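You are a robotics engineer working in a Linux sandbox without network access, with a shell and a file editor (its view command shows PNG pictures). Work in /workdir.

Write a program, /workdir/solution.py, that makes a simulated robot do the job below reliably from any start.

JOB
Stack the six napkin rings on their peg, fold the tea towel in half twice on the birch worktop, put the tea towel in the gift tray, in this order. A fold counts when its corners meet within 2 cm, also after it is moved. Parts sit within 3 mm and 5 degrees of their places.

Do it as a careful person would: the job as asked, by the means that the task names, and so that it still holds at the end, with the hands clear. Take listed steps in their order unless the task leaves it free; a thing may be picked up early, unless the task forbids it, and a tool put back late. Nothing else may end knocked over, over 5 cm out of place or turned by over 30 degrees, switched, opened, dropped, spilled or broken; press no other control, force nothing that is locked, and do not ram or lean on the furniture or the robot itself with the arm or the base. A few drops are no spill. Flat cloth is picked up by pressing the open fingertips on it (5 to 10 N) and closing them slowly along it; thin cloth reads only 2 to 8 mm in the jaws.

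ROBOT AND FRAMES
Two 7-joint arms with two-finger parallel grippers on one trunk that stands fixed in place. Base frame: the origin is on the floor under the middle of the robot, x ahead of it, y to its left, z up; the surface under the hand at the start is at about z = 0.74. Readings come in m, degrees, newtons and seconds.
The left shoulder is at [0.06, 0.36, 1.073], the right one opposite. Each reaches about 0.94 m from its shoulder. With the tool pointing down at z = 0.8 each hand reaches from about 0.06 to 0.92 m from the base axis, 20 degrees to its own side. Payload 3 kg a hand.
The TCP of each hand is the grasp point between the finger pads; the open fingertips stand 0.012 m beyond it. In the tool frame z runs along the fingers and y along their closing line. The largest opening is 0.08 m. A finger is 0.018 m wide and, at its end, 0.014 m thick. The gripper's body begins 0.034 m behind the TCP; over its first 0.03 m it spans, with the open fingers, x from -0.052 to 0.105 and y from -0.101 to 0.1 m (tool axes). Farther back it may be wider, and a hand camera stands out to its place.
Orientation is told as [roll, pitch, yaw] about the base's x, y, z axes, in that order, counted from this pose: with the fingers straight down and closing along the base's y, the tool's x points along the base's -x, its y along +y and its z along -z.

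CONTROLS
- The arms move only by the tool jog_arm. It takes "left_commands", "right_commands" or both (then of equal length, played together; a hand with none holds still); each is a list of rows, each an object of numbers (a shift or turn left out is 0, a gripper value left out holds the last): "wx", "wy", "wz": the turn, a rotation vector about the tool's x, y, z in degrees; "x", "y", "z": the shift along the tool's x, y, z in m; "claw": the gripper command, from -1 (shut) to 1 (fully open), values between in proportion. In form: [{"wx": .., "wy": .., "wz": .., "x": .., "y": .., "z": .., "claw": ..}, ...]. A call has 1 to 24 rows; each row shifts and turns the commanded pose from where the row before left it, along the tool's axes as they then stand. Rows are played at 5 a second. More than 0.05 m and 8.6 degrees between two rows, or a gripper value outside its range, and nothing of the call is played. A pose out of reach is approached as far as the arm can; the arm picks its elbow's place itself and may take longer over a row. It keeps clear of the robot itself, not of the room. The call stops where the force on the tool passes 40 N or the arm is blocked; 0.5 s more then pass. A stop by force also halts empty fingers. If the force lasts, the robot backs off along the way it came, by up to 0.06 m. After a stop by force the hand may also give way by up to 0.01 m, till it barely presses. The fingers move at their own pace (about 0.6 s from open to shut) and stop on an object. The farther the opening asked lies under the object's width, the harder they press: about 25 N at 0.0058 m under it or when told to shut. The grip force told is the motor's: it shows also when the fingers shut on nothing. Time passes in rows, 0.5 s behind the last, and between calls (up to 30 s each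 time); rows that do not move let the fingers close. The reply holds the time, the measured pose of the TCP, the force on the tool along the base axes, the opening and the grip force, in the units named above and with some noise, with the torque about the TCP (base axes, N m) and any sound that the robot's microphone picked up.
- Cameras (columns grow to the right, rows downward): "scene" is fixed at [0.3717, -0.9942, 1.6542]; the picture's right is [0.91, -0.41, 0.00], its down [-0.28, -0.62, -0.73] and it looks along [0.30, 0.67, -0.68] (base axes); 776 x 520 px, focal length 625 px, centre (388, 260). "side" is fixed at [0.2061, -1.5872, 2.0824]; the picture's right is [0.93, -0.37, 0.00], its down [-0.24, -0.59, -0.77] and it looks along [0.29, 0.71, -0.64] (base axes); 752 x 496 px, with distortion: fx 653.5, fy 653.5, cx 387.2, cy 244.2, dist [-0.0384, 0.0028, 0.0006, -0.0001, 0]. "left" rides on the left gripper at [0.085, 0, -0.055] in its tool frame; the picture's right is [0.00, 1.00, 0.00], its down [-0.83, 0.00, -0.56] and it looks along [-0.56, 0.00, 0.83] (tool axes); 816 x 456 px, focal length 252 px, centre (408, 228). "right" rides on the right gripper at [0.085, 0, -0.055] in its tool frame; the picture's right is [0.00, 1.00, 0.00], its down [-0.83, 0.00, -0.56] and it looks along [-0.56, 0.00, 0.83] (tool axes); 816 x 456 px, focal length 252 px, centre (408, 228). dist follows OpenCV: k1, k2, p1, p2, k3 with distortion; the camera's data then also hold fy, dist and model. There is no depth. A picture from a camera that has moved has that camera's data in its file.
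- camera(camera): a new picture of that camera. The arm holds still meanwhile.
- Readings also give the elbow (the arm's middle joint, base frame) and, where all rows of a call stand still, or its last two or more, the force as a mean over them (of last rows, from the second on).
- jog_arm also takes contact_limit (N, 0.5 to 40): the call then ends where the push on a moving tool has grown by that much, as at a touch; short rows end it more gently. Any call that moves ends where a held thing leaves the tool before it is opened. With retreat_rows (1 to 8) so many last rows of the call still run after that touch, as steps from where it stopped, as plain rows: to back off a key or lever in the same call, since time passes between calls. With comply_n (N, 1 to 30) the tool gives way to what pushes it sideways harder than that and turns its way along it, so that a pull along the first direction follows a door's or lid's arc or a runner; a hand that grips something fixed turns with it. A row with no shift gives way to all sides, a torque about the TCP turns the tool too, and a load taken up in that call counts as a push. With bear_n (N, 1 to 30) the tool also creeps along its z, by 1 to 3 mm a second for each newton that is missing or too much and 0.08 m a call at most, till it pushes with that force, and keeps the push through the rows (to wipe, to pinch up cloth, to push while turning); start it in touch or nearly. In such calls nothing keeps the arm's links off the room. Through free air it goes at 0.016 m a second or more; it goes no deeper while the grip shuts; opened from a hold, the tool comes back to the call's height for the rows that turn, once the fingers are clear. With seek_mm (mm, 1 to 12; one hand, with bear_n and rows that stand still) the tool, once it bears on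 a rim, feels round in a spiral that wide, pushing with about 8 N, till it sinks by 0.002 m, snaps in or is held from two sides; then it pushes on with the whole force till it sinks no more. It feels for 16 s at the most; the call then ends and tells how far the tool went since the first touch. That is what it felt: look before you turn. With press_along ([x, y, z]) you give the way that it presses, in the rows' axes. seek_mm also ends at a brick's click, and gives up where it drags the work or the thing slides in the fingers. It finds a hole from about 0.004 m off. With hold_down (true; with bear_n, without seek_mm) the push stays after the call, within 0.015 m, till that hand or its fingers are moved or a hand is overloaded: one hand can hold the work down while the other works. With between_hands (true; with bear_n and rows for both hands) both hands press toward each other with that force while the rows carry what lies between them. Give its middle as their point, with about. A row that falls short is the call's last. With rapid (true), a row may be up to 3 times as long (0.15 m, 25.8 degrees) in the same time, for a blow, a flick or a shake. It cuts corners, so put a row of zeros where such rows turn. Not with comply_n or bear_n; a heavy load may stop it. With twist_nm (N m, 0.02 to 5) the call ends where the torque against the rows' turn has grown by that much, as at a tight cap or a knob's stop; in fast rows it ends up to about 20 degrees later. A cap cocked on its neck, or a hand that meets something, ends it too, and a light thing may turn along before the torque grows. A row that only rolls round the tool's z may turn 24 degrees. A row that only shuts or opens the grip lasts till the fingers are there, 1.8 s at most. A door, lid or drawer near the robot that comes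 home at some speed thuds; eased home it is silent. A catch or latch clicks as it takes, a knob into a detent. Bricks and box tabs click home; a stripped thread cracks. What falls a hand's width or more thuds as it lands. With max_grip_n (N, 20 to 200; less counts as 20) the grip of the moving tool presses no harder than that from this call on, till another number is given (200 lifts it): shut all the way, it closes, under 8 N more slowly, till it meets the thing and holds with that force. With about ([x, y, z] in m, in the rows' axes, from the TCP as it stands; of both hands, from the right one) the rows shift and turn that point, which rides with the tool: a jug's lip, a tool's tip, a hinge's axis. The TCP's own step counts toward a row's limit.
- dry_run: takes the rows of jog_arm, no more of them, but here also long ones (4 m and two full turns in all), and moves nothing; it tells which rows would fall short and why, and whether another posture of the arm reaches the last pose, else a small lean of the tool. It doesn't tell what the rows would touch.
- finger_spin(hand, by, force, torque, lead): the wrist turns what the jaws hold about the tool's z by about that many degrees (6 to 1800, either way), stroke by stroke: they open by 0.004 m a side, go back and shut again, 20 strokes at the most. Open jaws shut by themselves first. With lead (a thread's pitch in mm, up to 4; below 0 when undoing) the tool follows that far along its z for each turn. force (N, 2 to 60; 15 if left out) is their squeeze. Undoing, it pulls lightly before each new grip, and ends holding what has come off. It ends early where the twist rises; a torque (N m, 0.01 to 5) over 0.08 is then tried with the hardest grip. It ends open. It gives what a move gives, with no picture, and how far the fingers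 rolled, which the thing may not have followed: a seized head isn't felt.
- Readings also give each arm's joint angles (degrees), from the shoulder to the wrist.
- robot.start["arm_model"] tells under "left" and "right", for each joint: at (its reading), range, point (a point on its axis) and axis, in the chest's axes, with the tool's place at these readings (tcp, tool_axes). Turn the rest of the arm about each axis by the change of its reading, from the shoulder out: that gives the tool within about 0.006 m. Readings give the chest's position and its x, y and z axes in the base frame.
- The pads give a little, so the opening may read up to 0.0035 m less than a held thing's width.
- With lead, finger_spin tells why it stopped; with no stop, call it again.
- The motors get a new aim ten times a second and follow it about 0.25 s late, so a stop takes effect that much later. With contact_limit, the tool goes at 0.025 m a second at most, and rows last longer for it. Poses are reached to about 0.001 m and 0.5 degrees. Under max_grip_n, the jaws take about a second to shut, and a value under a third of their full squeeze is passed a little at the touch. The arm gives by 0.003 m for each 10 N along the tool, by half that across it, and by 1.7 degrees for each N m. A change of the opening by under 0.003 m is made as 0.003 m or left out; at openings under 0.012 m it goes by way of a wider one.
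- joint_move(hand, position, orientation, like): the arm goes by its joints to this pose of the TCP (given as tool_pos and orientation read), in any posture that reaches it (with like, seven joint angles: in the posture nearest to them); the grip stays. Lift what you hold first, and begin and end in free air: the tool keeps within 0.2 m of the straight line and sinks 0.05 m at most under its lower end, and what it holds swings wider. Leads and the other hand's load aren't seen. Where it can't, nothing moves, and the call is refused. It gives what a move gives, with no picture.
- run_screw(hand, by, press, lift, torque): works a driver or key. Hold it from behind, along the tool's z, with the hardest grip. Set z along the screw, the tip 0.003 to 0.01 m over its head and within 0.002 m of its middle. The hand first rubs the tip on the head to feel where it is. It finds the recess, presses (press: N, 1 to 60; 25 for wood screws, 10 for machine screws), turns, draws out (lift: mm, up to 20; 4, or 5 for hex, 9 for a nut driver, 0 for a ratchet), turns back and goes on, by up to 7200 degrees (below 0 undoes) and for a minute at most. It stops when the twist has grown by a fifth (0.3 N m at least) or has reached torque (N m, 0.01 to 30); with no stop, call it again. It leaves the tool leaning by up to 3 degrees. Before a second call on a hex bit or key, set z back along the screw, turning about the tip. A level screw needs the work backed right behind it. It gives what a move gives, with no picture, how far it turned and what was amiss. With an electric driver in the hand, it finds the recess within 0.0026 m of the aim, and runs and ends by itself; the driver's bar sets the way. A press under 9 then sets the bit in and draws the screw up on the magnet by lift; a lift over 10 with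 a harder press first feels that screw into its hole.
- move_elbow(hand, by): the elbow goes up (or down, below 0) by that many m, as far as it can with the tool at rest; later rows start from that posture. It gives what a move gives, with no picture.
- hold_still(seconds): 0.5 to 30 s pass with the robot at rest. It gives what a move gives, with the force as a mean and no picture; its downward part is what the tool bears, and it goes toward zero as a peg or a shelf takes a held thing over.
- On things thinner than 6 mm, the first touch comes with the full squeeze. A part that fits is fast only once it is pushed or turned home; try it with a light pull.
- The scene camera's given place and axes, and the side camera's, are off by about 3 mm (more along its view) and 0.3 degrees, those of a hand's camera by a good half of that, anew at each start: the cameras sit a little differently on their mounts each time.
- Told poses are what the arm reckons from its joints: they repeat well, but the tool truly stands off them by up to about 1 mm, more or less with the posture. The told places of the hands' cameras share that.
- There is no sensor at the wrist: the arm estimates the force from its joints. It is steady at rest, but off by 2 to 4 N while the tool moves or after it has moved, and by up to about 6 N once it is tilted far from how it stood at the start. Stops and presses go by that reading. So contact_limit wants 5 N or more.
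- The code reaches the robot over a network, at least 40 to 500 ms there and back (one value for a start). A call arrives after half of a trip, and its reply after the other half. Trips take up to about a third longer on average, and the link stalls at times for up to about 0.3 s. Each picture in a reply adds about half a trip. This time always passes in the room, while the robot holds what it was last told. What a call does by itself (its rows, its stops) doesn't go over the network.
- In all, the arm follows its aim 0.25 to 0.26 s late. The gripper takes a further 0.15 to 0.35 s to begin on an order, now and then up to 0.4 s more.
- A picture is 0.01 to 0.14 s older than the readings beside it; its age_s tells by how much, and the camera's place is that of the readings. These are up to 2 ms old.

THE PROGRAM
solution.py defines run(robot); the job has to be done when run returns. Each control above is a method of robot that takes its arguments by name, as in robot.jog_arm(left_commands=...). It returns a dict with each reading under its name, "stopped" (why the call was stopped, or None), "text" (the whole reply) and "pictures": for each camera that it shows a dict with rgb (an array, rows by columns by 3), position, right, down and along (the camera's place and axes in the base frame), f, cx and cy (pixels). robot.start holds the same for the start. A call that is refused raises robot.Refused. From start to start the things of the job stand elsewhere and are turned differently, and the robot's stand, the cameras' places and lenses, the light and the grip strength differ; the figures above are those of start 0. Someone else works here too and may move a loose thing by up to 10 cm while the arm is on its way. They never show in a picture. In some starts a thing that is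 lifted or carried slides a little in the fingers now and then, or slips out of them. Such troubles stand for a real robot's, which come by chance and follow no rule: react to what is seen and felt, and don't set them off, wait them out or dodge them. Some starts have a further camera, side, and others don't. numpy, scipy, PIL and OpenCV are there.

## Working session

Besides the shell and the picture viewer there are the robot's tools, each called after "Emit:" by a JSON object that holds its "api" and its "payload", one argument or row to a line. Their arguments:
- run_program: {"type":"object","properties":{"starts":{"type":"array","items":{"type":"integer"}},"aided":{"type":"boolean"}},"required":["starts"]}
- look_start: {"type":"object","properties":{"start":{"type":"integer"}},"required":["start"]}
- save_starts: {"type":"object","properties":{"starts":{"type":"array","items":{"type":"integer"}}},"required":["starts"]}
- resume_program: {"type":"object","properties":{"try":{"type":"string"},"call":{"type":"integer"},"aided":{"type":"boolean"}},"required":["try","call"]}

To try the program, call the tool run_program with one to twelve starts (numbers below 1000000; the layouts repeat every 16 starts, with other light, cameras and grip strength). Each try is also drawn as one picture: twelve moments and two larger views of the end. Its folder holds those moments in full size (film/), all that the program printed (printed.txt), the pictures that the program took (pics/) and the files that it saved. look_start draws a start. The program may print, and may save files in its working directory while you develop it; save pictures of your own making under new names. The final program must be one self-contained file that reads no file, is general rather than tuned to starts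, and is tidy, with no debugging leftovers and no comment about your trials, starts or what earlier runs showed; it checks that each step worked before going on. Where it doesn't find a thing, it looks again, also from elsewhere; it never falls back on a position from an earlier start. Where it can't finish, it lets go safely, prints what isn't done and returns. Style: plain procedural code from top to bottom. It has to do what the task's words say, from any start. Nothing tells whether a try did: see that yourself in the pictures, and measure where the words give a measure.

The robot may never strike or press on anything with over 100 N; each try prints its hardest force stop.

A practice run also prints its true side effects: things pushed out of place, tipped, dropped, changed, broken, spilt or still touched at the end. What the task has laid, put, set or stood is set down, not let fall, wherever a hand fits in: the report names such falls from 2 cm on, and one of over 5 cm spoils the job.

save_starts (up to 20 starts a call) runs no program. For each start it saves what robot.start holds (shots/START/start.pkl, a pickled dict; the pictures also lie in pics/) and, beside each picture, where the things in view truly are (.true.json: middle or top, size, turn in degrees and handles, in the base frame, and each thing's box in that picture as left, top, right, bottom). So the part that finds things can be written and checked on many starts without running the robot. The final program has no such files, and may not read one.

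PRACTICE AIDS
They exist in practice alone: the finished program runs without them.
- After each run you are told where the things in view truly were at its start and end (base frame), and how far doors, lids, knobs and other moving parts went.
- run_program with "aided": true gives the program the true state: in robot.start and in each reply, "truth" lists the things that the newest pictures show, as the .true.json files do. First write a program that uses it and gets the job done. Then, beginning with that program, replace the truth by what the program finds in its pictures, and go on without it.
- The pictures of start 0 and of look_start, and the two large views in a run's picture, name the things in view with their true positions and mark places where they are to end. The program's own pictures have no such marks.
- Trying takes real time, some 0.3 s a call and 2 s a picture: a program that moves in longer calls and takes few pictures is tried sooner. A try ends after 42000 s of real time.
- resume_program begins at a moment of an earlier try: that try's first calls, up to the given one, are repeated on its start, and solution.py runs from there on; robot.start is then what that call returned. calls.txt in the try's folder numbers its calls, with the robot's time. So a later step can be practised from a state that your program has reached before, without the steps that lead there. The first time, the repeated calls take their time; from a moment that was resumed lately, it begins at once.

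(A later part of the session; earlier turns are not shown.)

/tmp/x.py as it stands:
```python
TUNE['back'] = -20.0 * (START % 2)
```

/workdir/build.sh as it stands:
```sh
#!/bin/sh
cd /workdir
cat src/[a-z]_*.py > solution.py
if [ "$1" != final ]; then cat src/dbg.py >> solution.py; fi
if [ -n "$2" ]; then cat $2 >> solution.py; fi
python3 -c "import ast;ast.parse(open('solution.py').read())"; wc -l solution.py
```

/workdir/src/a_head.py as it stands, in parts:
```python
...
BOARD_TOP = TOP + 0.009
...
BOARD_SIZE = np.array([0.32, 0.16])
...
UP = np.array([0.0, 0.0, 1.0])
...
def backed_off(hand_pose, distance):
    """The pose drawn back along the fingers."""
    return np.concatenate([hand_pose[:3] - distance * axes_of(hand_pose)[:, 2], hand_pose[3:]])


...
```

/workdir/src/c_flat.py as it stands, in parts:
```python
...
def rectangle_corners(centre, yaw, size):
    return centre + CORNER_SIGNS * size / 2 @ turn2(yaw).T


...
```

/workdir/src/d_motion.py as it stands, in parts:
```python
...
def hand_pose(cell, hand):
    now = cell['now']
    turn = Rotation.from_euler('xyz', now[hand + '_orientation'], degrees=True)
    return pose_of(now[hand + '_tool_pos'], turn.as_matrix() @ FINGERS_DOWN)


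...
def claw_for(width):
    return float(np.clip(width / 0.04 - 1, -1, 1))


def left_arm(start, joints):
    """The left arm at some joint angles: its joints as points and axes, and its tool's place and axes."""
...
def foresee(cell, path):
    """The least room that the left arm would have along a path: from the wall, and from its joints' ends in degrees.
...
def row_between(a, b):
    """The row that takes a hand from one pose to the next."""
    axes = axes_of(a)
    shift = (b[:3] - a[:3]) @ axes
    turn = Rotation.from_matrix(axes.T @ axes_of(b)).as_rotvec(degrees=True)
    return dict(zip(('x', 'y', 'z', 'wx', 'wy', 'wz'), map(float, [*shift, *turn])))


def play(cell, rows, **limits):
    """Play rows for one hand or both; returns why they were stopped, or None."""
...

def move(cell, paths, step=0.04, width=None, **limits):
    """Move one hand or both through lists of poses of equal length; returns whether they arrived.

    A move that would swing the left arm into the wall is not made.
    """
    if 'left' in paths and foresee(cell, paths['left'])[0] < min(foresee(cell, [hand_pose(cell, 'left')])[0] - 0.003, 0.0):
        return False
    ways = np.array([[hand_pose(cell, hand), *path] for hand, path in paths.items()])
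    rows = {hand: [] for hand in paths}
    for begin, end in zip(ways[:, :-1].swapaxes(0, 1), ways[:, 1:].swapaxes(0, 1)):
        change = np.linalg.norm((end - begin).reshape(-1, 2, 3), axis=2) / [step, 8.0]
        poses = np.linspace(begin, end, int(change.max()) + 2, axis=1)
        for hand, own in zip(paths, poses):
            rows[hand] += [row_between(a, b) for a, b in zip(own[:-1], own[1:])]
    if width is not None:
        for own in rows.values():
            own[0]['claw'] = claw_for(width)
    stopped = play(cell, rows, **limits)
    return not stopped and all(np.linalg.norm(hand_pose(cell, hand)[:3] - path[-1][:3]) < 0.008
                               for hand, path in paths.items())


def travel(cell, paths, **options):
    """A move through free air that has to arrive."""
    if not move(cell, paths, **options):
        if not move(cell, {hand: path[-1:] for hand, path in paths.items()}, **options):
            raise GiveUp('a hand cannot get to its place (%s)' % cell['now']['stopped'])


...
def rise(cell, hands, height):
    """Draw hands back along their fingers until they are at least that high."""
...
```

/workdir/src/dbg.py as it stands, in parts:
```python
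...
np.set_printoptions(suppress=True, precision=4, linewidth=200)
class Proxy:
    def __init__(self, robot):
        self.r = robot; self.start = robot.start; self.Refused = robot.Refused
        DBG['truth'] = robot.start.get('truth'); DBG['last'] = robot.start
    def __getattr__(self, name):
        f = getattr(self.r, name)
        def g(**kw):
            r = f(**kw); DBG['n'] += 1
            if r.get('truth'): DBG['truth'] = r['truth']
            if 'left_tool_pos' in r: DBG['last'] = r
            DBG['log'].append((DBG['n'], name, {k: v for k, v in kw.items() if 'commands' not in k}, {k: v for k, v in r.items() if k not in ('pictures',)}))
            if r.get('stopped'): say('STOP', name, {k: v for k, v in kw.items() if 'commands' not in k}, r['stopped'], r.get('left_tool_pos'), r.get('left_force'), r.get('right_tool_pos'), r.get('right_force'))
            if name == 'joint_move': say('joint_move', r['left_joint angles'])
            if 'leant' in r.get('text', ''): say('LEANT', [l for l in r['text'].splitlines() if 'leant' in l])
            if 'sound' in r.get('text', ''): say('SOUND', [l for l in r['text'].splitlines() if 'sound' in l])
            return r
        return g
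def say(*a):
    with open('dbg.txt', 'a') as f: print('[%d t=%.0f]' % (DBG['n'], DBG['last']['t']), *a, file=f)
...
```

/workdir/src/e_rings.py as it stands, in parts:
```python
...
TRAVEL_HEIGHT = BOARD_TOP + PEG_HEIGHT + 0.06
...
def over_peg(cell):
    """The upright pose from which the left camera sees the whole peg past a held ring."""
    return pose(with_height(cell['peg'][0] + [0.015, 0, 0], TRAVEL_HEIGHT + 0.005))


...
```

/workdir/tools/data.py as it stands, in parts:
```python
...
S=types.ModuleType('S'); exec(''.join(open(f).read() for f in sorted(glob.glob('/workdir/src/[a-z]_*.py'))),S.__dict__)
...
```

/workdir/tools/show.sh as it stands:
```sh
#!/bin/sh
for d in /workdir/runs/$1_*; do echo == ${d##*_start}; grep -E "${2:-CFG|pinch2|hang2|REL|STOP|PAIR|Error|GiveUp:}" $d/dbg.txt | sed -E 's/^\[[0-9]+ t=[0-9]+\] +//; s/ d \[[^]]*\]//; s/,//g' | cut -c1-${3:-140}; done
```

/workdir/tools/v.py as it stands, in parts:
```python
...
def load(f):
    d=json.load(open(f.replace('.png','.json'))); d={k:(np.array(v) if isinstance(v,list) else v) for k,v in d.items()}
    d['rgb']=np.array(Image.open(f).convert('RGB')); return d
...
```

View /workdir/runs/027_start817/film.png

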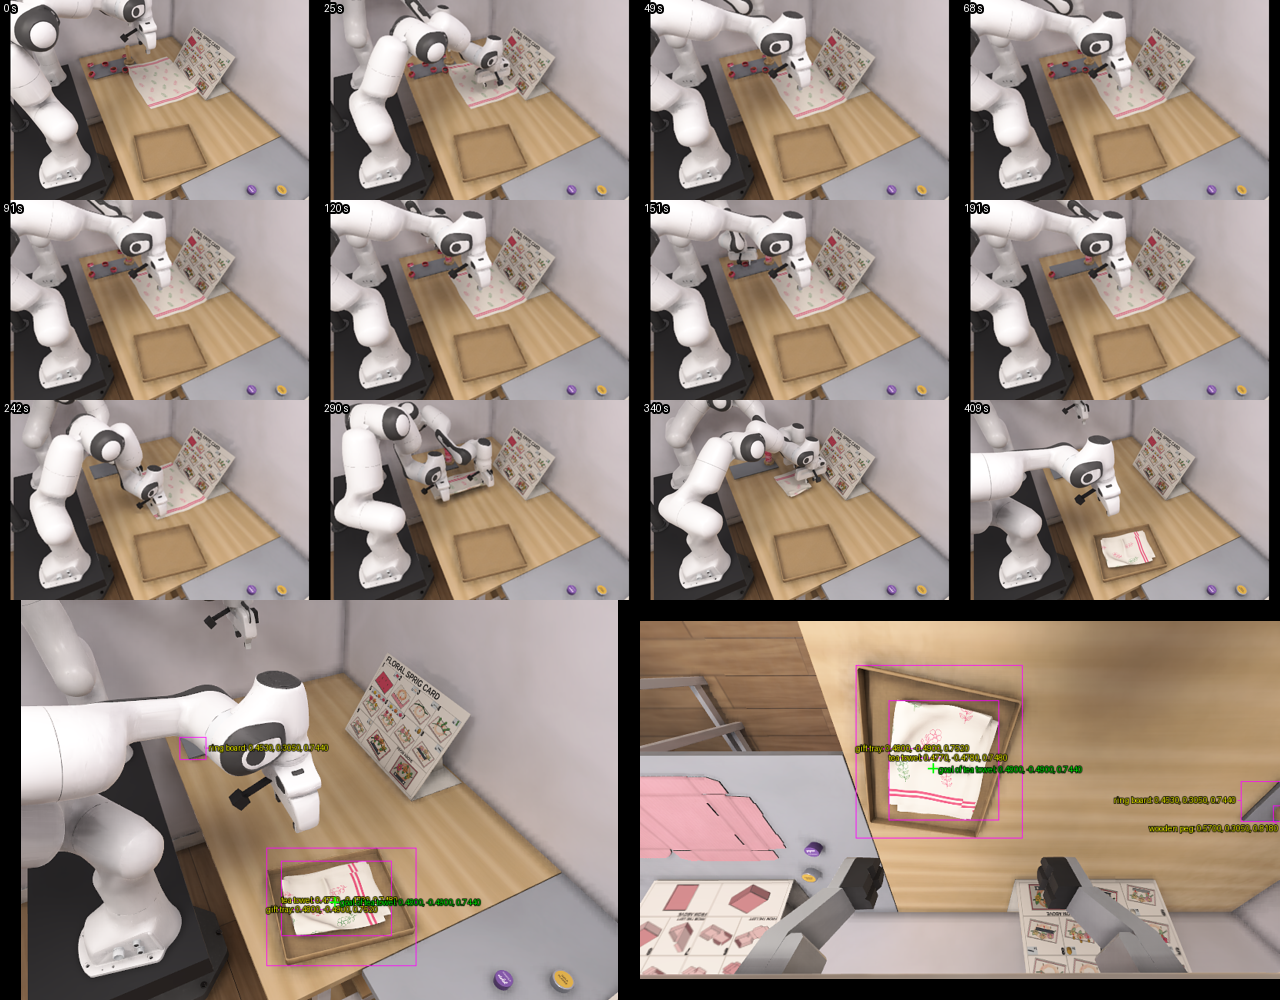

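```bash
cd /workdir && for s in 816 817 818 819 820 821 822 823 827 829 831; do echo -n "$s "; grep -E "REL free|pinch2" runs/027_start$s/dbg.txt | cut -c1-22 | tr '\n' ' '; echo; done; sed -n 196,216p runs/027_start817/calls.txt | tr '\n' ';'; grep -vE "^\[[0-9]+ t=[0-9]+\] +(peg|count|in hand|low peg)" runs/027_start825/dbg.txt | tail -22 | cut -c1-260
```

```text
816 [206 t=372] pinch2 acr [213 t=389] REL free l 
817 [203 t=325] pinch2 acr [210 t=340] REL free l 
818 [184 t=358] pinch2 acr [191 t=376] REL free l 
819 [186 t=292] pinch2 acr [193 t=307] REL free l 
820 [189 t=306] pinch2 acr [196 t=321] REL free l 
821 [177 t=308] pinch2 acr [184 t=324] REL free l 
822 [198 t=366] pinch2 acr [205 t=386] REL free l 
823 [197 t=338] pinch2 acr [204 t=354] REL free l 
827 [190 t=356] pinch2 acr [197 t=373] REL free l 
829 [197 t=345] pinch2 acr [204 t=361] REL free l 
831 [186 t=292] pinch2 acr [193 t=307] REL free l 
196 308.9 s jog_arm;197 309.0 s camera;198 309.1 s camera;199 310.6 s jog_arm;200 312.6 s jog_arm;201 314.4 s jog_arm;202 324.6 s jog_arm;203 324.6 s camera;204 324.7 s camera;205 329.8 s jog_arm;206 331.4 s hold_still;207 336.4 s jog_arm;208 337.6 s jog_arm;209 339.5 s jog_arm;210 339.6 s camera;211 341.0 s jog_arm;212 342.0 s jog_arm;213 344.3 s joint_move;214 348.3 s jog_arm;215 348.4 s camera;216 348.5 s camera;[56 t=82] grasp [0.542 0.347 0.759] tilt 4 q0.90 err [0.6, 0.6, 0.8] true tilt 0 -> [ 0.542  0.347  0.764 40.     2.46   2.782] [ 0.113 35.414]
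[60 t=89] picked ([-0.2, 0.0, 5.6], array([ 0., -0., -1.])) w 0.0454 elbow [0.1501, 0.3599, 1.3869]
[69 t=100] grasp [0.507 0.185 0.752] tilt 8 q0.92 err [0.7, -1.7, 1.8] true tilt 0 -> [ 0.508  0.186  0.76  30.     6.864  4.232] [ 0.116 37.723]
[71 t=102] grasp [0.506 0.186 0.754] tilt 3 q0.82 err [0.3, -0.7, 4.0] true tilt 0 -> [ 0.507  0.186  0.761 30.     3.019 -0.691] [ 0.145 35.455]
[75 t=110] picked ([-0.4, -0.0, 7.2], array([-0.,  0., -1.])) w 0.0448 elbow [0.146, 0.328, 1.3858]
[84 t=121] grasp [0.414 0.36  0.76 ] tilt 9 q0.95 err [-0.0, -0.8, 1.7] true tilt 0 -> [ 0.414  0.361  0.765 80.     1.421  8.801] [ 0.101 11.8  ]
[86 t=125] grasp [0.414 0.361 0.76 ] tilt 5 q0.93 err [0.3, -0.2, 2.1] true tilt 0 -> [ 0.414  0.361  0.766 80.     1.482  4.505] [ 0.107 11.144]
[90 t=132] picked ([0.0, 0.0, 5.4], array([ 0., -0., -1.])) w 0.0454 elbow [0.026, 0.3749, 1.3971]
[99 t=144] grasp [0.407 0.27  0.756] tilt 21 q0.94 err [-0.4, -2.1, -0.1] true tilt 18 -> [   0.406    0.267    0.763 -100.      -5.473  -19.756] [ 0.116 15.007]
[101 t=148] grasp [0.406 0.272 0.756] tilt 17 q0.84 err [-0.6, -0.0, 0.2] true tilt 18 -> [   0.406    0.27     0.761 -110.      -5.897  -16.206] [ 0.106 12.268]
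[105 t=156] picked ([0.2, 0.0, 5.6], array([ 0.,  0., -1.])) w 0.0454 elbow [0.0269, 0.3631, 1.3979]
[114 t=168] grasp [0.383 0.433 0.757] tilt 34 q1.00 err [-1.3, -0.9, 2.8] true tilt 14 -> [ 0.383  0.432  0.766 70.703  1.144 -4.596] [0.062 5.919]
[116 t=172] grasp [0.384 0.433 0.754] tilt 15 q0.96 err [-0.5, -0.7, 0.3] true tilt 14 -> [  0.383   0.435   0.765 -10.624  -1.901   7.589] [0.033 5.434]
[118 t=179] grasp [0.384 0.433 0.755] tilt 14 q0.92 err [0.1, -0.6, 1.5] true tilt 14 -> [  0.386   0.435   0.766 -11.391   9.928   6.123] [0.032 6.457]
[121 t=185] SHORT {'left': [0.032, 0.019, 0.181, 0.114, -0.012, 0.042]} {'step': 0.03} [37.9, 21.8, -41.6, 155.1, 48.0, 27.1, -60.9]
[121 t=185] picked ([-0.8, -0.0, 11.7], array([ 0.34, -0.  , -0.94])) w 0.0454 elbow [0.2321, 0.2961, 1.3431]
[121 t=185] SHORT {'left': [0.032, 0.019, 0.181, 0.0, 0.0, 0.0]} {} [37.9, 21.8, -41.6, 155.1, 48.0, 27.1, -60.9]
[121 t=185] SHORT {'left': [0.032, 0.019, 0.181, 0.0, 0.0, 0.0]} {} [37.9, 21.8, -41.6, 155.1, 48.0, 27.1, -60.9]
[122 t=186] STOP jog_arm {'contact_limit': 6} stopped in row 1 (left hand): the force on the tool changed by as much as was asked; the commanded pose now lies on the row's line, as far along as the tool got [0.3855, 0.4352, 0.7669] [-2.0, -0.3, 1.3] [0.4805, -
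[122 t=186] SHORT {'left': [0.0, 0.0, -0.005, 0.0, 0.0, 0.0]} {'contact_limit': 6} [37.7, 21.8, -41.5, 155.1, 47.9, 27.1, -60.9]
[123 t=187] SHORT {'left': [0.0, 0.0, 0.181, 0.0, 0.0, 0.0]} {'step': 0.02} [37.7, 21.8, -41.5, 155.1, 47.9, 27.1, -60.9]
[124 t=188] end, real time 492.2489938735962
```

```bash
cd /workdir && cat tools/data.py | head -30; cat > /tmp/q.py <<'E'
import sys; sys.path.insert(0,'/workdir/tools')
from data import *
np.set_printoptions(suppress=True,precision=3,linewidth=200)
L=pickle.load(open('/workdir/runs/027_start825/log.pkl','rb'))
st=pickle.load(open('/workdir/shots/0/start.pkl','rb'))
class Rb: start=st
for n,name,kw,r in L[108:122]:
    if 'left_tool_pos' in r: print(n,r['left_tool_pos'],r['left_orientation'],r['left_joint angles'],r['left_elbow'])
r=L[120][3]; cell={'robot':Rb,'now':r,'wall':.58}
now=S.hand_pose(cell,'left'); print(now, st['arm_model']['left']['range'])
for d in (0,.02,.05,.1,.15,.19): print(d,S.foresee(cell,[S.backed_off(now,d)]))
print(S.left_arm(st,np.array(r['left_joint angles']))[0])
E
python3 /tmp/q.py; grep -E "survey" runs/027_start8*/dbg.txt | cut -c1-110
```

```text
import sys,pickle,glob,json; sys.path.insert(0,'tools'); sys.path.insert(0,'.')
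import numpy as np, cv2, v as V
from PIL import Image
import importlib.util,types
S=types.ModuleType('S'); exec(''.join(open(f).read() for f in sorted(glob.glob('/workdir/src/[a-z]_*.py'))),S.__dict__)
np.set_printoptions(suppress=True,precision=4,linewidth=200)
def views(run):
    """list of (call number, hand, view, truth, reading)"""
    L=pickle.load(open(f'runs/{run}/log.pkl','rb')); files=[f for f in sorted(glob.glob(f'runs/{run}/pics/*.png'),key=lambda f:int(f.split('/')[-1].split('_')[0])) if not f.split('/')[-1].startswith('000')]
    cams=[l for l in L if l[1]=='camera']; files=files[len(files)-len(cams):]
    out=[]; last=None; mount={'left':[],'right':[]}; k=0
    for n,name,kw,r in L:
        if 'left_tool_pos' in r: last=r
        if name=='camera':
            f=files[k]; k+=1; h=kw['camera']
            if h not in mount: continue
            p=V.load(f); p['file']=f
            class R:
                def camera(self,camera): return {'pictures':{camera:p}}
            out.append((n,h,S.look({'robot':R(),'now':last,'mount':mount},h),r.get('truth'),last))
    return out
def sheet(ims,cols,out):
    h=max(i.shape[0] for i in ims); w=max(i.shape[1] for i in ims); M=np.zeros((h*((len(ims)+cols-1)//cols),w*cols,3),np.uint8)
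    for i,im in enumerate(ims): M[i//cols*h:i//cols*h+im.shape[0],i%cols*w:i%cols*w+im.shape[1]]=im
    Image.fromarray(M).save(out)
def draw(view,c,a,circ,size=380,span=.07,txt=''):
    o,d=S.outline(view,c,a,circ); px=S.project(view,c+o); m=px.mean(0); k=size/(span*view['f']/((c-view['position'])@view['along']))
    M=np.array([[k,0,size/2-k*m[0]],[0,k,size/2-k*m[1]]])
    im=cv2.warpAffine(view['rgb'],M,(size,size),flags=cv2.INTER_CUBIC)
    for u in px: cv2.circle(im,tuple(int(round(x)) for x in M@[*u,1]),1,(0,255,0),-1)
110 [0.6681, 0.3551, 0.8583] [-0.3, -0.1, 0.0] [7.3, 27.4, -7.0, 114.6, 5.7, 38.2, -3.4] [0.2779, 0.3421, 1.3159]
111 [0.6681, 0.3552, 0.8582] [-0.3, -0.1, 0.0] [7.3, 27.4, -7.0, 114.6, 5.7, 38.2, -3.4] [0.2779, 0.3421, 1.3159]
112 [0.6691, 0.3552, 0.9332] [-0.3, -0.1, -0.1] [7.7, 19.8, -7.7, 113.5, 4.0, 46.8, -2.3] [0.2439, 0.3461, 1.343]
113 [0.6248, 0.3532, 0.9526] [0.2, -0.2, -0.1] [8.7, 11.4, -8.1, 122.7, 2.0, 45.8, -0.7] [0.2028, 0.3499, 1.3669]
115 [0.3829, 0.4277, 0.8323] [2.8, -3.8, 70.8] [-6.6, -2.2, -7.1, 167.6, -18.8, 15.6, 75.4] [0.128, 0.3778, 1.392]
117 [0.381, 0.4436, 0.829] [-7.1, -3.3, -10.5] [47.6, -2.5, -61.8, 167.1, 22.0, 15.1, -46.3] [0.1311, 0.3912, 1.39]
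119 [0.3894, 0.4362, 0.7851] [-8.0, 8.6, -12.1] [42.2, 18.3, -47.6, 156.0, 41.4, 28.7, -56.2] [0.2141, 0.3029, 1.3551]
120 [0.3854, 0.4353, 0.767] [-8.0, 8.5, -12.1] [37.8, 21.8, -41.6, 155.1, 48.0, 27.1, -60.9] [0.2321, 0.2961, 1.3431]
121 [0.3855, 0.4352, 0.7669] [-8.0, 8.5, -12.1] [37.9, 21.8, -41.6, 155.1, 48.0, 27.1, -60.9] [0.2321, 0.2961, 1.3431]
122 [0.3855, 0.4352, 0.7669] [-8.0, 8.5, -12.1] [37.7, 21.8, -41.5, 155.1, 47.9, 27.1, -60.9] [0.2321, 0.2961, 1.3431]
[  0.386   0.435   0.767 -11.505   9.94    6.081] [[-164.0, 164.0], [-99.0, 99.0], [-164.0, 164.0], [6.0, 174.0], [-164.0, 164.0], [-33.0, 179.0], [-209.0, 119.0]]
0 (np.float64(0.1040380820197161), np.float64(18.901394822315922))
0.02 (np.float64(0.0966773837695935), np.float64(17.738693812778394))
0.05 (np.float64(0.08270152470974595), np.float64(16.52731448284905))
0.1 (np.float64(0.03352795604113634), np.float64(15.95384595412591))
0.15 (np.float64(0.0012539374443613083), np.float64(15.93009977511781))
0.19 (np.float64(-0.011530803654486443), np.float64(15.921226584256488))
[[0.06  0.36  1.073]
 [0.06  0.36  1.073]
 [0.153 0.288 1.367]
 [0.231 0.296 1.344]
 [0.366 0.39  0.987]
 [0.366 0.39  0.987]
 [0.403 0.445 0.865]]
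runs/027_start816/dbg.txt:[37 t=58] survey 2 views; edges 0.35 0.59 stacked 0 peg [0.6696 0.3541 0.7497] tilt 
runs/027_start816/dbg.txt:[59 t=94] survey 2 views; edges 0.35 0.59 stacked 1 peg [0.6698 0.3542 0.7493] tilt 
runs/027_start816/dbg.txt:[88 t=142] survey 2 views; edges 0.35 0.59 stacked 2 peg [0.6697 0.3544 0.7495] tilt
runs/027_start817/dbg.txt:[37 t=49] survey 2 views; edges 0.25 0.54 stacked 0 peg [0.5713 0.3049 0.749 ] tilt 
runs/027_start817/dbg.txt:[48 t=68] survey 2 views; edges 0.25 0.54 stacked 0 peg [0.5709 0.3048 0.7498] tilt 
runs/027_start818/dbg.txt:[37 t=66] survey 2 views; edges 0.25 0.54 stacked 0 peg [0.5719 0.3037 0.7494] tilt 
runs/027_start819/dbg.txt:[37 t=54] survey 2 views; edges 0.35 0.59 stacked 0 peg [0.6361 0.3407 0.749 ] tilt 
runs/027_start820/dbg.txt:[37 t=56] survey 2 views; edges 0.30000000000000004 0.64 stacked 0 peg [0.6213 0.398
runs/027_start821/dbg.txt:[28 t=44] survey 2 views; edges 0.25 0.58 stacked 0 peg [0.5698 0.3556 0.7494] tilt 
runs/027_start822/dbg.txt:[37 t=64] survey 2 views; edges 0.25 0.6900000000000001 stacked 0 peg [0.5673 0.456 
runs/027_start822/dbg.txt:[91 t=156] survey 2 views; edges 0.25 0.6900000000000001 stacked 3 peg [0.5673 0.456
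runs/027_start823/dbg.txt:[37 t=59] survey 2 views; edges 0.30000000000000004 0.54 stacked 0 peg [0.6143 0.281
runs/027_start823/dbg.txt:[125 t=204] survey 2 views; edges 0.30000000000000004 0.54 stacked 5 peg [0.6146 0.2
runs/027_start825/dbg.txt:[37 t=52] survey 2 views; edges 0.35 0.585 stacked 0 peg [0.6688 0.3534 0.7486] tilt
runs/027_start827/dbg.txt:[37 t=64] survey 2 views; edges 0.345 0.54 stacked 0 peg [0.662  0.2868 0.7503] tilt
runs/027_start829/dbg.txt:[37 t=59] survey 2 views; edges 0.35 0.59 stacked 0 peg [0.6708 0.3559 0.7494] tilt 
runs/027_start829/dbg.txt:[48 t=78] survey 2 views; edges 0.35 0.59 stacked 0 peg [0.67   0.356  0.7503] tilt 
runs/027_start831/dbg.txt:[37 t=51] survey 2 views; edges 0.30000000000000004 0.54 stacked 0 peg [0.6152 0.295
```

```bash
cd /workdir && python3 - <<'E'
p='src/d_motion.py'; s=open(p).read()
old=s[s.index("def move(cell, paths"):s.index("def travel(")]
new='''def nears_wall(cell, path, room):
    """Whether a path would bring the left arm closer to the wall than that, and closer than it is."""
    return foresee(cell, path)[0] < min(foresee(cell, [hand_pose(cell, 'left')])[0] - 0.001, room)


def play_by_wall(cell, rows, left_poses, **limits):
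    """Play rows one at a time, raising the left elbow again whenever it has swung toward the wall."""
    for index, goal in enumerate(left_poses):
        if nears_wall(cell, [goal], 0.03):
            cell['now'] = cell['robot'].move_elbow(hand='left', by=0.05)
        if nears_wall(cell, [goal], 0.0):
            return 'the wall is in the way'
        stopped = play(cell, {hand: own[index:index + 1] for hand, own in rows.items()}, **limits)
        if stopped:
            return stopped
    return None


def move(cell, paths, step=0.04, width=None, **limits):
    """Move one hand or both through lists of poses of equal length; returns whether they arrived."""
    ways = np.array([[hand_pose(cell, hand), *path] for hand, path in paths.items()]).swapaxes(0, 1)
    stations = [ways[0]]
    for begin, end in zip(ways[:-1], ways[1:]):
        change = np.linalg.norm((end - begin).reshape(-1, 2, 3), axis=2) / [step, 8.0]
        stations += list(np.linspace(begin, end, int(change.max()) + 2)[1:])
    poses = dict(zip(paths, np.swapaxes(stations, 0, 1)))
    rows = {hand: [row_between(a, b) for a, b in zip(own[:-1], own[1:])] for hand, own in poses.items()}
    if width is not None:
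        for own in rows.values():
            own[0]['claw'] = claw_for(width)
    if 'left' in paths and nears_wall(cell, paths['left'], 0.015):
        stopped = play_by_wall(cell, rows, poses['left'][1:], **limits)
    else:
        stopped = play(cell, rows, **limits)
    return not stopped and all(np.linalg.norm(hand_pose(cell, hand)[:3] - path[-1][:3]) < 0.008
                               for hand, path in paths.items())


'''
s=s.replace(old,new); open(p,'w').write(s)
p='src/dbg.py'; s=open(p).read()
s=s.replace("if name == 'joint_move': say('joint_move', r['left_joint angles'])","if name in ('joint_move', 'move_elbow'): say(name, r['left_joint angles'], r['left_elbow'])")
s=s.replace("self.r = robot; self.start = robot.start; self.Refused = robot.Refused","self.r = robot; self.start = dict(robot.start); self.Refused = robot.Refused\n        if 'arm_model' not in self.start: self.start['arm_model'] = ARM_MODEL; self.start.setdefault('chest position', [0, 0, 1.073])")
import pickle
st=pickle.load(open('shots/0/start.pkl','rb'))
s=s.replace("class Proxy:","ARM_MODEL = %r\nclass Proxy:"%({'left':st['arm_model']['left']},))
open(p,'w').write(s)
E
cat > exp/r0.py <<'E'
def new_cell(robot, wall=.58, near=.3):
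    return {'robot': robot, 'now': robot.start, 'mount': {'left': [], 'right': []}, 'wall': wall, 'near edge': near,
            'board': rectangle_corners(np.array([.5, .45]), 0, BOARD_SIZE), 'tray': None, 'peg': (np.array([.6, .35, BOARD_TOP]), UP), 'stacked': 6, 'rings': []}
def resumed(f, **k):
    global _run
    def g(robot):
        try: f(new_cell(robot, **k))
        except GiveUp as e: say('GiveUp:', e)
    _run = g
E
cat exp/r0.py - > /tmp/x.py <<'E'
def exp(cell):
    say(list(cell['robot'].r.start))
    rise(cell, ['left'], TRAVEL_HEIGHT); say(cell['now']['left_joint angles'], cell['now']['left_elbow'], cell['now']['text'])
    travel(cell, {'left': [over_peg(cell)]}); say(cell['now']['left_joint angles'], cell['now']['left_elbow'])
resumed(exp, wall=.585)
E
./build.sh dbg /tmp/x.py
```

```text
1431 solution.py
```

Emit:
{"api": "resume_program", "payload": {
  "try": "027_start825",
  "call": 121,
  "aided": true
}}

```text
start 825: the program ran to its end; ended at 193 s after 7 calls; force stops 0; side effects: napkin ring1 is still touched; picture: runs/028_start825/film.png
truly, at the start (base frame, m): napkin ring middle [0.656, 0.45, 0.754], turned -15.0 degrees; napkin ring middle [0.384, 0.434, 0.754], turned -39.0 degrees; napkin ring middle [0.414, 0.361, 0.758], turned -98.0 degrees; napkin ring middle [0.541, 0.346, 0.758], turned 7.0 degrees; napkin ring middle [0.407, 0.272, 0.756], turned 164.0 degrees; napkin ring middle [0.508, 0.266, 0.756], turned 85.0 degrees; tea towel middle [0.65, 0.077, 0.741], its own corners [[0.841, 0.296, 0.741], [0.506, 0.323, 0.75], [0.465, -0.134, 0.741], [0.8, -0.163, 0.741]], 100% lying open; birch worktop top [0.748, -0.01, 0.74], turned -90.0 degrees; gift tray top [0.538, -0.428, 0.744],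 turned -99.0 degrees; ring board middle [0.553, 0.355, 0.744], turned -90.0 degrees; wooden peg middle [0.67, 0.355, 0.818], turned -90.0 degrees; gift tray middle [0.538, -0.428, 0.752], turned -99.0 degrees
truly, at the end (base frame, m): napkin ring middle [0.669, 0.355, 0.774], turned 83.0 degrees; napkin ring middle [0.616, 0.35, 0.939], turned -31.0 degrees; napkin ring middle [0.668, 0.354, 0.828], turned -179.0 degrees; napkin ring middle [0.668, 0.355, 0.792], turned -27.0 degrees; napkin ring middle [0.67, 0.354, 0.846], turned -85.0 degrees; napkin ring middle [0.669, 0.355, 0.81], turned 56.0 degrees; tea towel middle [0.644, -0.008, 0.741], its own corners [[0.835, 0.211, 0.741], [0.505, 0.242, 0.741], [0.458, -0.217, 0.741], [0.794, -0.248, 0.741]], 100% lying open; birch worktop top [0.748, -0.01, 0.74], turned -90.0 degrees; gift tray top [0.538, -0.428, 0.744], turned -99.0 degrees; wooden peg middle [0.669, 0.355, 0.818], turned -90.0 degrees; ring board middle [0.553, 0.355, 0.744], turned -90.0 degrees; gift tray middle [0.538, -0.428, 0.752], turned -99.0 degrees
```

```bash
cd /workdir; cat runs/028*/dbg.txt | cut -c1-400
```

```text
[0 t=185] CFG {'lean': 60.0, 'off': -0.003, 'depth': 0.156, 'back': 0.0}
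[0 t=185] ['stopped', 'text', 't', 'left_tool_pos', 'left_orientation', 'left_force', 'left_mean force', 'left_ft_torque', 'left_width', 'left_grip_force', 'left_joint angles', 'left_elbow', 'right_tool_pos', 'right_orientation', 'right_force', 'right_mean force', 'right_ft_torque', 'right_width', 'right_grip_force', 'right_joint angles', 'right_elbow', "left joints allow a turn about the tool's z
[4 t=189] move_elbow [32.4, -7.8, -49.3, 156.9, -4.3, 39.2, -24.0] [0.103, 0.4069, 1.393]
[6 t=191] [27.3, -19.0, -44.5, 151.8, -12.0, 53.7, -17.7] [0.045, 0.4331, 1.3908] t: 190.8
left_tool_pos: [0.4169, 0.4546, 0.9481]
left_orientation: [-8.0, 8.3, -12.1]
left_force: [-3.3, -0.6, -2.6]
left_ft_torque: [0.11, -0.22, -0.06]
left_width: 0.0454
left_grip_force: 25.5
left_joint angles: [27.3, -19.0, -44.5, 151.8, -12.0, 53.7, -17.7]
left_elbow: [0.045, 0.4331, 1.3908]
right_tool_pos: [0.4807, -0.3502, 1.0802]
right_orientation: [-0.3, -0.1, 0.1]
right_force: [0.8, 0.5, -1.6]
right_ft_torque: [0.0, 0.19, -0.01]
right_width: 0.0799
right_grip_force: 0.1
right_joint angles: [-0.2, -22.6, 1.5, 140.9, 0.3, 61.6, 0.9]
right_elbow: [0.015, -0.3579, 1.396]
left joints allow a turn about the tool's z of: [230.0, -140.0]
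chest position: [0.0002, 0.0001, 1.073]
chest axes: [[1.0, 0.0, -0.0002], [0.0, 1.0, -0.0001], [0.0002, 0.0001, 1.0]]
[7 t=193] [36.2, 12.5, -35.9, 124.1, 10.4, 46.4, -6.1] [0.1963, 0.32, 1.3671]
[7 t=193] end, real time 42.251975774765015
```

```bash
cd /workdir && ls runs | cut -d_ -f1 | uniq -c | tr '\n' ' '; ls -la --time-style=+%H:%M exp | awk '{print $6,$7,$5}' | tr '\n' ';'; grep -l -i corner exp/*.py; cat exp/x8.py | cut -c1-220
```

```text
      1 002       1 003       1 004       1 005       1 006       1 007       1 008       1 009       1 010       1 011       1 012       1 013       2 015       4 016       1 017       8 018       4 019      12 020      12 021      12 022      12 023      12 024      12 025      10 026      12 027       1 028   ;14:29 . 4096;04:48 .. 4096;23:33 base.py 5290;23:04 e1.py 1332;23:45 e10.py 526;23:54 e11.py 972;00:00 e12.py 1144;00:25 e13.py 767;23:06 e2.py 771;23:09 e3.py 2002;23:13 e4.py 993;23:15 e5.py 1386;23:20 e6.py 1361;23:23 e7.py 804;23:33 e8.py 926;23:37 e9.py 956;01:14 h.py 2640;02:57 k.py 6308;03:52 k2.py 5246;14:29 r0.py 470;00:45 x1.py 497;00:57 x2.py 1095;01:03 x3.py 570;01:14 x4.py 401;01:56 x5.py 3573;02:25 x6.py 6356;02:57 x7.py 2182;03:27 x8.py 6043;03:52 x9.py 3612;exp/base.py
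exp/h.py
exp/k.py
exp/k2.py
exp/r0.py
exp/x5.py
exp/x6.py
exp/x8.py
exp/x9.py
def fold1(cell, towel, off=-.001, w=.04, half=.138, lean=0):
    corners = towel['corners']; Y = (90., 90.)
    lengthwise = unit(corners[2] + corners[3] - corners[0] - corners[1])
    angle = np.degrees(np.arctan2(*lengthwise[::-1])) - 180
    middle = with_height(corners.mean(axis=0) + off * lengthwise, TOP)
    places = abreast(middle, half, angle, Y)
    hover(cell, places, w); pinch(cell, places, 7)
    x, y = middle[:2]; X = .535
    carry(cell, [(x, y, TOP + 0.014, angle), (x, y, 0.995, angle)], half, Y, 0.018)
    carry(cell, [(x, y, 0.995, angle, 0), (X, .205, .995, -90, lean), (X, .205, .98, -90, lean)], half, Y, 0.012)
    cell['now'] = cell['robot'].hold_still(seconds=1.5); stage(cell, 'hang1')
    way = [(.205, .98, lean), (.11, .945, lean), (0, .86, lean * .8), (-.06, .79, lean * .2), (-.075, .767, 0)]
    carry(cell, [(X, a, z, -90, l) for a, z, l in way], half, Y, 0.018)
    set_opening(cell, HANDS, 0.02)
    carry(cell, [(X, -.075, .767, -90), (X, -.105, .767, -90)], half, Y, 0.012)
    rise(cell, HANDS, .8)
    return pairs(cell, 'fold1')
def fold2(cell, towel, offl=0, offr=0, hr=.027, force=10, hl=.025, w=.08):
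    corners = towel['corners']; Y = (-90., 90.)
    across = unit(corners[2] - corners[3]); Q = turn2(np.degrees(np.arctan2(*across[::-1])))
    L, R = ((corners[2] + corners[3]) / 2 + Q @ v for v in ([offl, -hl], [offr, hr - .228]))
    half = np.linalg.norm(L - R) / 2; middle = (L + R) / 2; angle = np.degrees(np.arctan2(*(L - R)[::-1])) - 90
    places = abreast(with_height(middle, TOP), half, angle, Y)
    hover(cell, places, w); pinch(cell, places, force)
    stage(cell, 'pinch2'); snap(cell, 'left'); snap(cell, 'right')
    end = np.array([0.68, middle[1]]); A = 0
    def st(back, z): return (*(end - back * turn2(A)[:, 0]), z, A)
    carry(cell, [(*middle, TOP + .014, angle), (*middle, .925, angle)], half, Y, .015)
    carry(cell, [(*middle, .925, angle), st(.27, .925)], half, Y, .013)
    cell['now'] = cell['robot'].hold_still(seconds=1.0); stage(cell, 'hang2'); snap(cell, 'left')
    carry(cell, [st(.27, .925), st(.15, .88), st(.04, .80), st(0, .765)], half, Y, .016); snap(cell, 'left')
    set_opening(cell, HANDS, 0.035)
    carry(cell, [st(0, .765), st(-.035, .77), st(-.035, .8)], half, Y, .015); rel(cell, 'free', A)
    return np.array(st(0.07, 0.0)[:2])
def anchored(cell, place, d, w, force, closing=True):
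    s = -np.sign(axes_of(place)[:2, 1] @ d); rows = []
    if closing:
        for g in np.arange(w - .006, .009, -.006): rows += [{'y': float(s * .003)}, {'claw': claw_for(g)}]
        play(cell, {'right': rows + [{'claw': -1.0}, {}]}, bear_n=force)
        if opening(cell, 'right') > .014 or cell['now']['stopped']: play(cell, {'right': [{'claw': -1.0}, {}]}, bear_n=force)
    else:
        for g in np.arange(.012, w + .001, .008): rows += [{'y': float(-s * .004)}, {'claw': claw_for(g)}]
        play(cell, {'right': rows}, bear_n=force)
def transfer2(cell, packet, side, g, w, anchor, lift=.80):
    C = packet['corners']; yaw = np.degrees(np.arctan2(*(C[2] + C[3] - C[0] - C[1])[::-1])) - 90
    heading = yaw - 90 * side; d = turn2(heading)[:, 0]; length = .232 if side else .172
    q = (packet['outline'] - C.mean(0)) @ turn2(heading)
    front = np.median(q[(abs(q[:, 1]) < .02) & (q[:, 0] > 0), 0]); back = -np.percentile(q[:, 0], 1); say('front', round(front, 4), 'back', round(back, 4), 'heading', round(heading))
    centre, last = cell['tray'][0], cell['tray'][1] - 90; ahead = turn2(last)[:, 0]
    start = C.mean(axis=0) + (front - g) * d
    if not side:
        a = {'right': pose(with_height(C.mean(0) - .01 * d, TOP), heading)}; mid = centre - ahead * .27
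        b = {'right': pose(with_height(mid - .01 * ahead, TOP), last)}
        hover(cell, a, .08); slide(cell, a, b); start = mid + (front - g) * ahead; heading = last; d = ahead
        place = pose(with_height(start, TOP), heading + 90); travel(cell, {'right': [at_height(place, .83)]}, width=w); press(cell, {'right': place}, 9)
    else:
        place = pose(with_height(start, TOP), heading + 90); hover(cell, {'right': place}, w); press(cell, {'right': place}, 6)
        start = centre - ahead * (.125 + .025 + g); place = pose(with_height(start, TOP), last + 90)
        move(cell, {'right': [at_height(place, hand_pose(cell, 'right')[2])]}, step=.01, bear_n=6)
    rel(cell, 'slid', last + 90 * side)
    if anchor: anchored(cell, place, ahead, w, 9)
    else: pinch(cell, {'right': place}, 9)
    start = hand_pose(cell, 'right')[:2]; rel(cell, 'gripped', last + 90 * side); snap(cell, 'right')
    trail = back + front - g - w / 2 + .004
    stop = -.121 + trail + (.007 if side else .035)
    path = [pose(with_height(start, lift), last + 90)] + [pose(with_height(centre + way * ahead, z), last + 90) for way, z in ((-.09, lift), (stop - .05, lift - .01), (stop, .768))]
    move(cell, {'right': path}, step=0.01); rel(cell, 'in', last + 90 * side)
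    if side:
        play(cell, {'right': [{}] * 4}, bear_n=5); anchored(cell, place, ahead, w, 5, False)
    else: set_opening(cell, ['right'], 0.03)
    rise(cell, ['right'], .86)
    travel(cell, {'right': [pose(with_height(cell['tray'][0] - [.04, 0], .95))]}, width=.08); rel(cell, 'end', last + 90 * side, 'right')
def exp(cell):
    k = (START - 490) // 16 * 2 + (START % 16 == 14)
    f2 = [(0, 0, .02), (-.004, -.004, .02), (.004, .004, .02), (0, -.005, .05), (0, .005, .05), (-.004, -.004, .05),
          (.004, .004, .05), (0, 0, .02), (0, -.005, .05), (.004, .004, .02), (-.004, -.004, .02), (0, .005, .05)][k]
    t = [(1, .035, .05, 1), (1, .04, .06, 0), (0, .012, .045, 1), (1, .035, .05, 0), (1, .045, .07, 1), (0, .022, .06, 1)][k % 6]
    lean = 45 * (k % 3 == 0)
    say('CFG', lean, f2, t)
    fold1(cell, flat(cell), lean=lean)
    towel = see_towel(cell, np.array([.535, .02]), HALF_SIZE, range(-45, 46, 3))
    packet = see_towel(cell, fold2(cell, towel, *f2), PACKET_SIZE, range(-45, 46, 3))
    travel(cell, {'left': [pose((0.5, 0.33, LOOK_HEIGHT))]})
    transfer2(cell, packet, *t)
go(exp)
```

```bash
cd /workdir && tools/show.sh 024 "CFG|REL|pinch2|hang2" 150 | head -70
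```

```text
== 490
CFG 45 (0 0 0.02) (1 0.035 0.05 1)
pinch2 across [132 -132 -136 134] along [21 19 18 18] z [3 3 1 1] w [8.3 8.1]
hang2 across [8 -6 -4 0] along [15 21 21 10] z [33 41 33 29] w [7.7 6.6]
REL free long [-5 -2 3 5] side [-3 6 5 -8] max 16 at [548 125] top 25 w [34.7 34.7]
REL slid long [-6 -2 3 5] side [-3 6 5 -8] max 15 at [464 38] top 26 w [79.7 50.3]
REL gripped long [-5 -1 3 4] side [-2 5 5 -8] max 15 at [463 36] top 35 w [79.7 9.9]
REL in long [33 -17 -41 25] side [22 -52 10 20] max 89 at [418 -181] top 46 w [79.7 9.5]
REL end long [32 -16 -41 25] side [23 -49 6 19] max 88 at [419 -189] top 46 w [79.7 79.9]
== 494
CFG 0 (-0.004 -0.004 0.02) (1 0.04 0.06 0)
pinch2 across [135 -128 -133 137] along [23 26 20 15] z [3 1 1 1] w [6.8 4.1]
hang2 across [2 -12 -9 -7] along [19 30 19 10] z [33 47 34 29] w [6.5 4.1]
REL free long [-5 -6 4 6] side [-2 11 1 -11] max 25 at [547 130] top 21 w [35.4 35.4]
REL slid long [-5 -5 5 6] side [-2 11 1 -11] max 25 at [453 -117] top 21 w [79.9 59.8]
REL gripped long [-5 -5 4 5] side [1 9 1 -11] max 22 at [451 -139] top 31 w [79.9 9.9]
REL in long [-6 -1 3 4] side [4 7 0 -11] max 18 at [471 -386] top 39 w [79.9 8.5]
REL end long [-5 -1 2 3] side [3 7 1 -11] max 19 at [470 -398] top 35 w [79.9 79.9]
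== 506
CFG 0 (0.004 0.004 0.02) (0 0.012 0.045 1)
pinch2 across [124 -137 -141 125] along [26 21 14 19] z [3 1 1 1] w [6.7 5.9]
hang2 across [5 -12 -9 -4] along [28 19 11 17] z [51 30 19 45] w [6.1 5.8]
REL free long [-21 11 19 -10] side [11 -1 -9 -2] max 45 at [546 128] top 21 w [35.3 34.7]
REL slid long [-21 11 19 -9] side [10 0 -8 -1] max 44 at [652 -13] top 21 w [79.7 44.6]
REL gripped long [-21 10 20 -9] side [10 0 -8 -2] max 44 at [653 -14] top 21 w [79.7 10.1]
REL in long [-13 1 19 -8] side [-9 7 -2 4] max 33 at [617 -284] top 33 w [79.7 9.5]
REL end long [-13 2 20 -9] side [-9 7 -2 4] max 34 at [617 -284] top 32 w [79.7 79.7]
== 510
CFG 45 (0 -0.005 0.05) (1 0.035 0.05 0)
pinch2 across [131 -131 -136 131] along [33 22 18 31] z [3 2 1 1] w [6.8 6.2]
hang2 across [5 -5 -4 -2] along [34 22 17 27] z [38 44 32 30] w [3.7 3.2]
REL free long [-9 -1 7 3] side [9 -4 -8 3] max 24 at [550 134] top 30 w [34.7 35.2]
REL slid long [-9 -1 7 3] side [9 -4 -8 3] max 24 at [457 -110] top 31 w [79.6 50.0]
REL gripped long [-11 3 6 2] side [14 -16 -5 8] max 33 at [456 -124] top 50 w [79.6 7.2]
REL in long [-47 38 37 -27] side [51 -52 -38 39] max 136 at [532 -331] top 52 w [79.6 5.9]
REL end long [-46 36 35 -26] side [50 -49 -37 37] max 130 at [534 -341] top 49 w [79.6 80.0]
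== 522
CFG 0 (0 0.005 0.05) (1 0.045 0.07 1)
pinch2 across [138 -136 -141 150] along [25 29 23 16] z [3 1 1 1] w [5.3 7.0]
hang2 across [16 -8 -7 -1] along [29 21 11 13] z [37 31 19 15] w [3.8 2.9]
REL free long [-21 1 10 9] side [11 3 -7 -6] max 36 at [538 128] top 27 w [34.8 35.0]
REL slid long [-21 2 10 9] side [12 3 -7 -7] max 37 at [452 36] top 23 w [79.9 70.1]
REL gripped long [-21 2 10 9] side [13 0 -7 -6] max 37 at [448 31] top 46 w [79.9 7.2]
REL in long [-20 2 9 9] side [16 -3 -7 -5] max 37 at [409 -237] top 49 w [79.9 7.0]
REL end long [-19 3 8 8] side [16 -3 -7 -5] max 36 at [408 -242] top 41 w [79.9 79.4]
== 526
CFG 0 (-0.004 -0.004 0.05) (0 0.022 0.06 1)
pinch2 across [134 -129 -137 136] along [31 25 -19 -9] z [1 1 1 1] w [7.2 4.6]
hang2 across [-2 -12 0 -1] along [28 20 -19 -12] z [35 43 32 29] w [6.8 4.2]
REL free long [-8 -4 6 6] side [26 16 -25 -19] max 53 at [546 134] top 33 w [35.0 35.3]
REL slid long [-7 -3 5 6] side [27 16 -25 -18] max 54 at [637 -119] top 33 w [79.4 59.7]
REL gripped long [-7 -4 5 5] side [28 17 -26 -19] max 55 at [637 -119] top 33 w [79.4 11.0]
REL in long [8 -20 -1 13] side [30 11 -25 -16] max 56 at [658 -370] top 33 w [79.4 10.6]
REL end long [8 -20 -1 13] side [30 12 -25 -16] max 56 at [658 -370] top 29 w [79.4 80.2]
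== 538
CFG 45 (0.004 0.004 0.05) (1 0.035 0.05 1)
pinch2 across [128 -137 -144 131] along [27 23 23 26] z [3 3 1 1] w [5.3 4.2]
hang2 across [23 -5 -3 13] along [24 20 20 19] z [43 31 21 35] w [4.6 3.8]
REL free long [-17 5 14 -3] side [3 3 2 -7] max 31 at [541 127] top 22 w [35.0 35.0]
REL slid long [-17 6 14 -2] side [2 3 3 -8] max 31 at [472 42] top 25 w [80.2 50.2]
REL gripped long [-17 6 14 -2] side [3 1 3 -7] max 31 at [470 40] top 32 w [80.2 7.6]
REL in long [-65 50 54 -39] side [43 -42 -34 32] max 143 at [476 -194] top 47 w [80.2 3.4]
REL end long [-67 53 54 -41] side [41 -40 -32 31] max 145 at [479 -197] top 38 w [80.2 80.2]
== 542
CFG 0 (0 0 0.02) (1 0.04 0.06 0)
pinch2 across [122 -138 -144 125] along [28 19 11 19] z [3 1 1 1] w [4.1 7.2]
hang2 across [11 -12 0 -1] along [28 19 7 17] z [49 32 18 43] w [4.1 7.0]
REL free long [-22 11 20 -10] side [12 -1 -11 1] max 49 at [550 129] top 27 w [35.0 35.0]
REL slid long [-23 12 21 -9] side [11 -1 -11 0] max 49 at [461 -105] top 25 w [79.7 60.2]
REL gripped long [-23 10 22 -9] side [14 -7 -9 2] max 50 at [464 -133] top 35 w [79.7 7.4]
```

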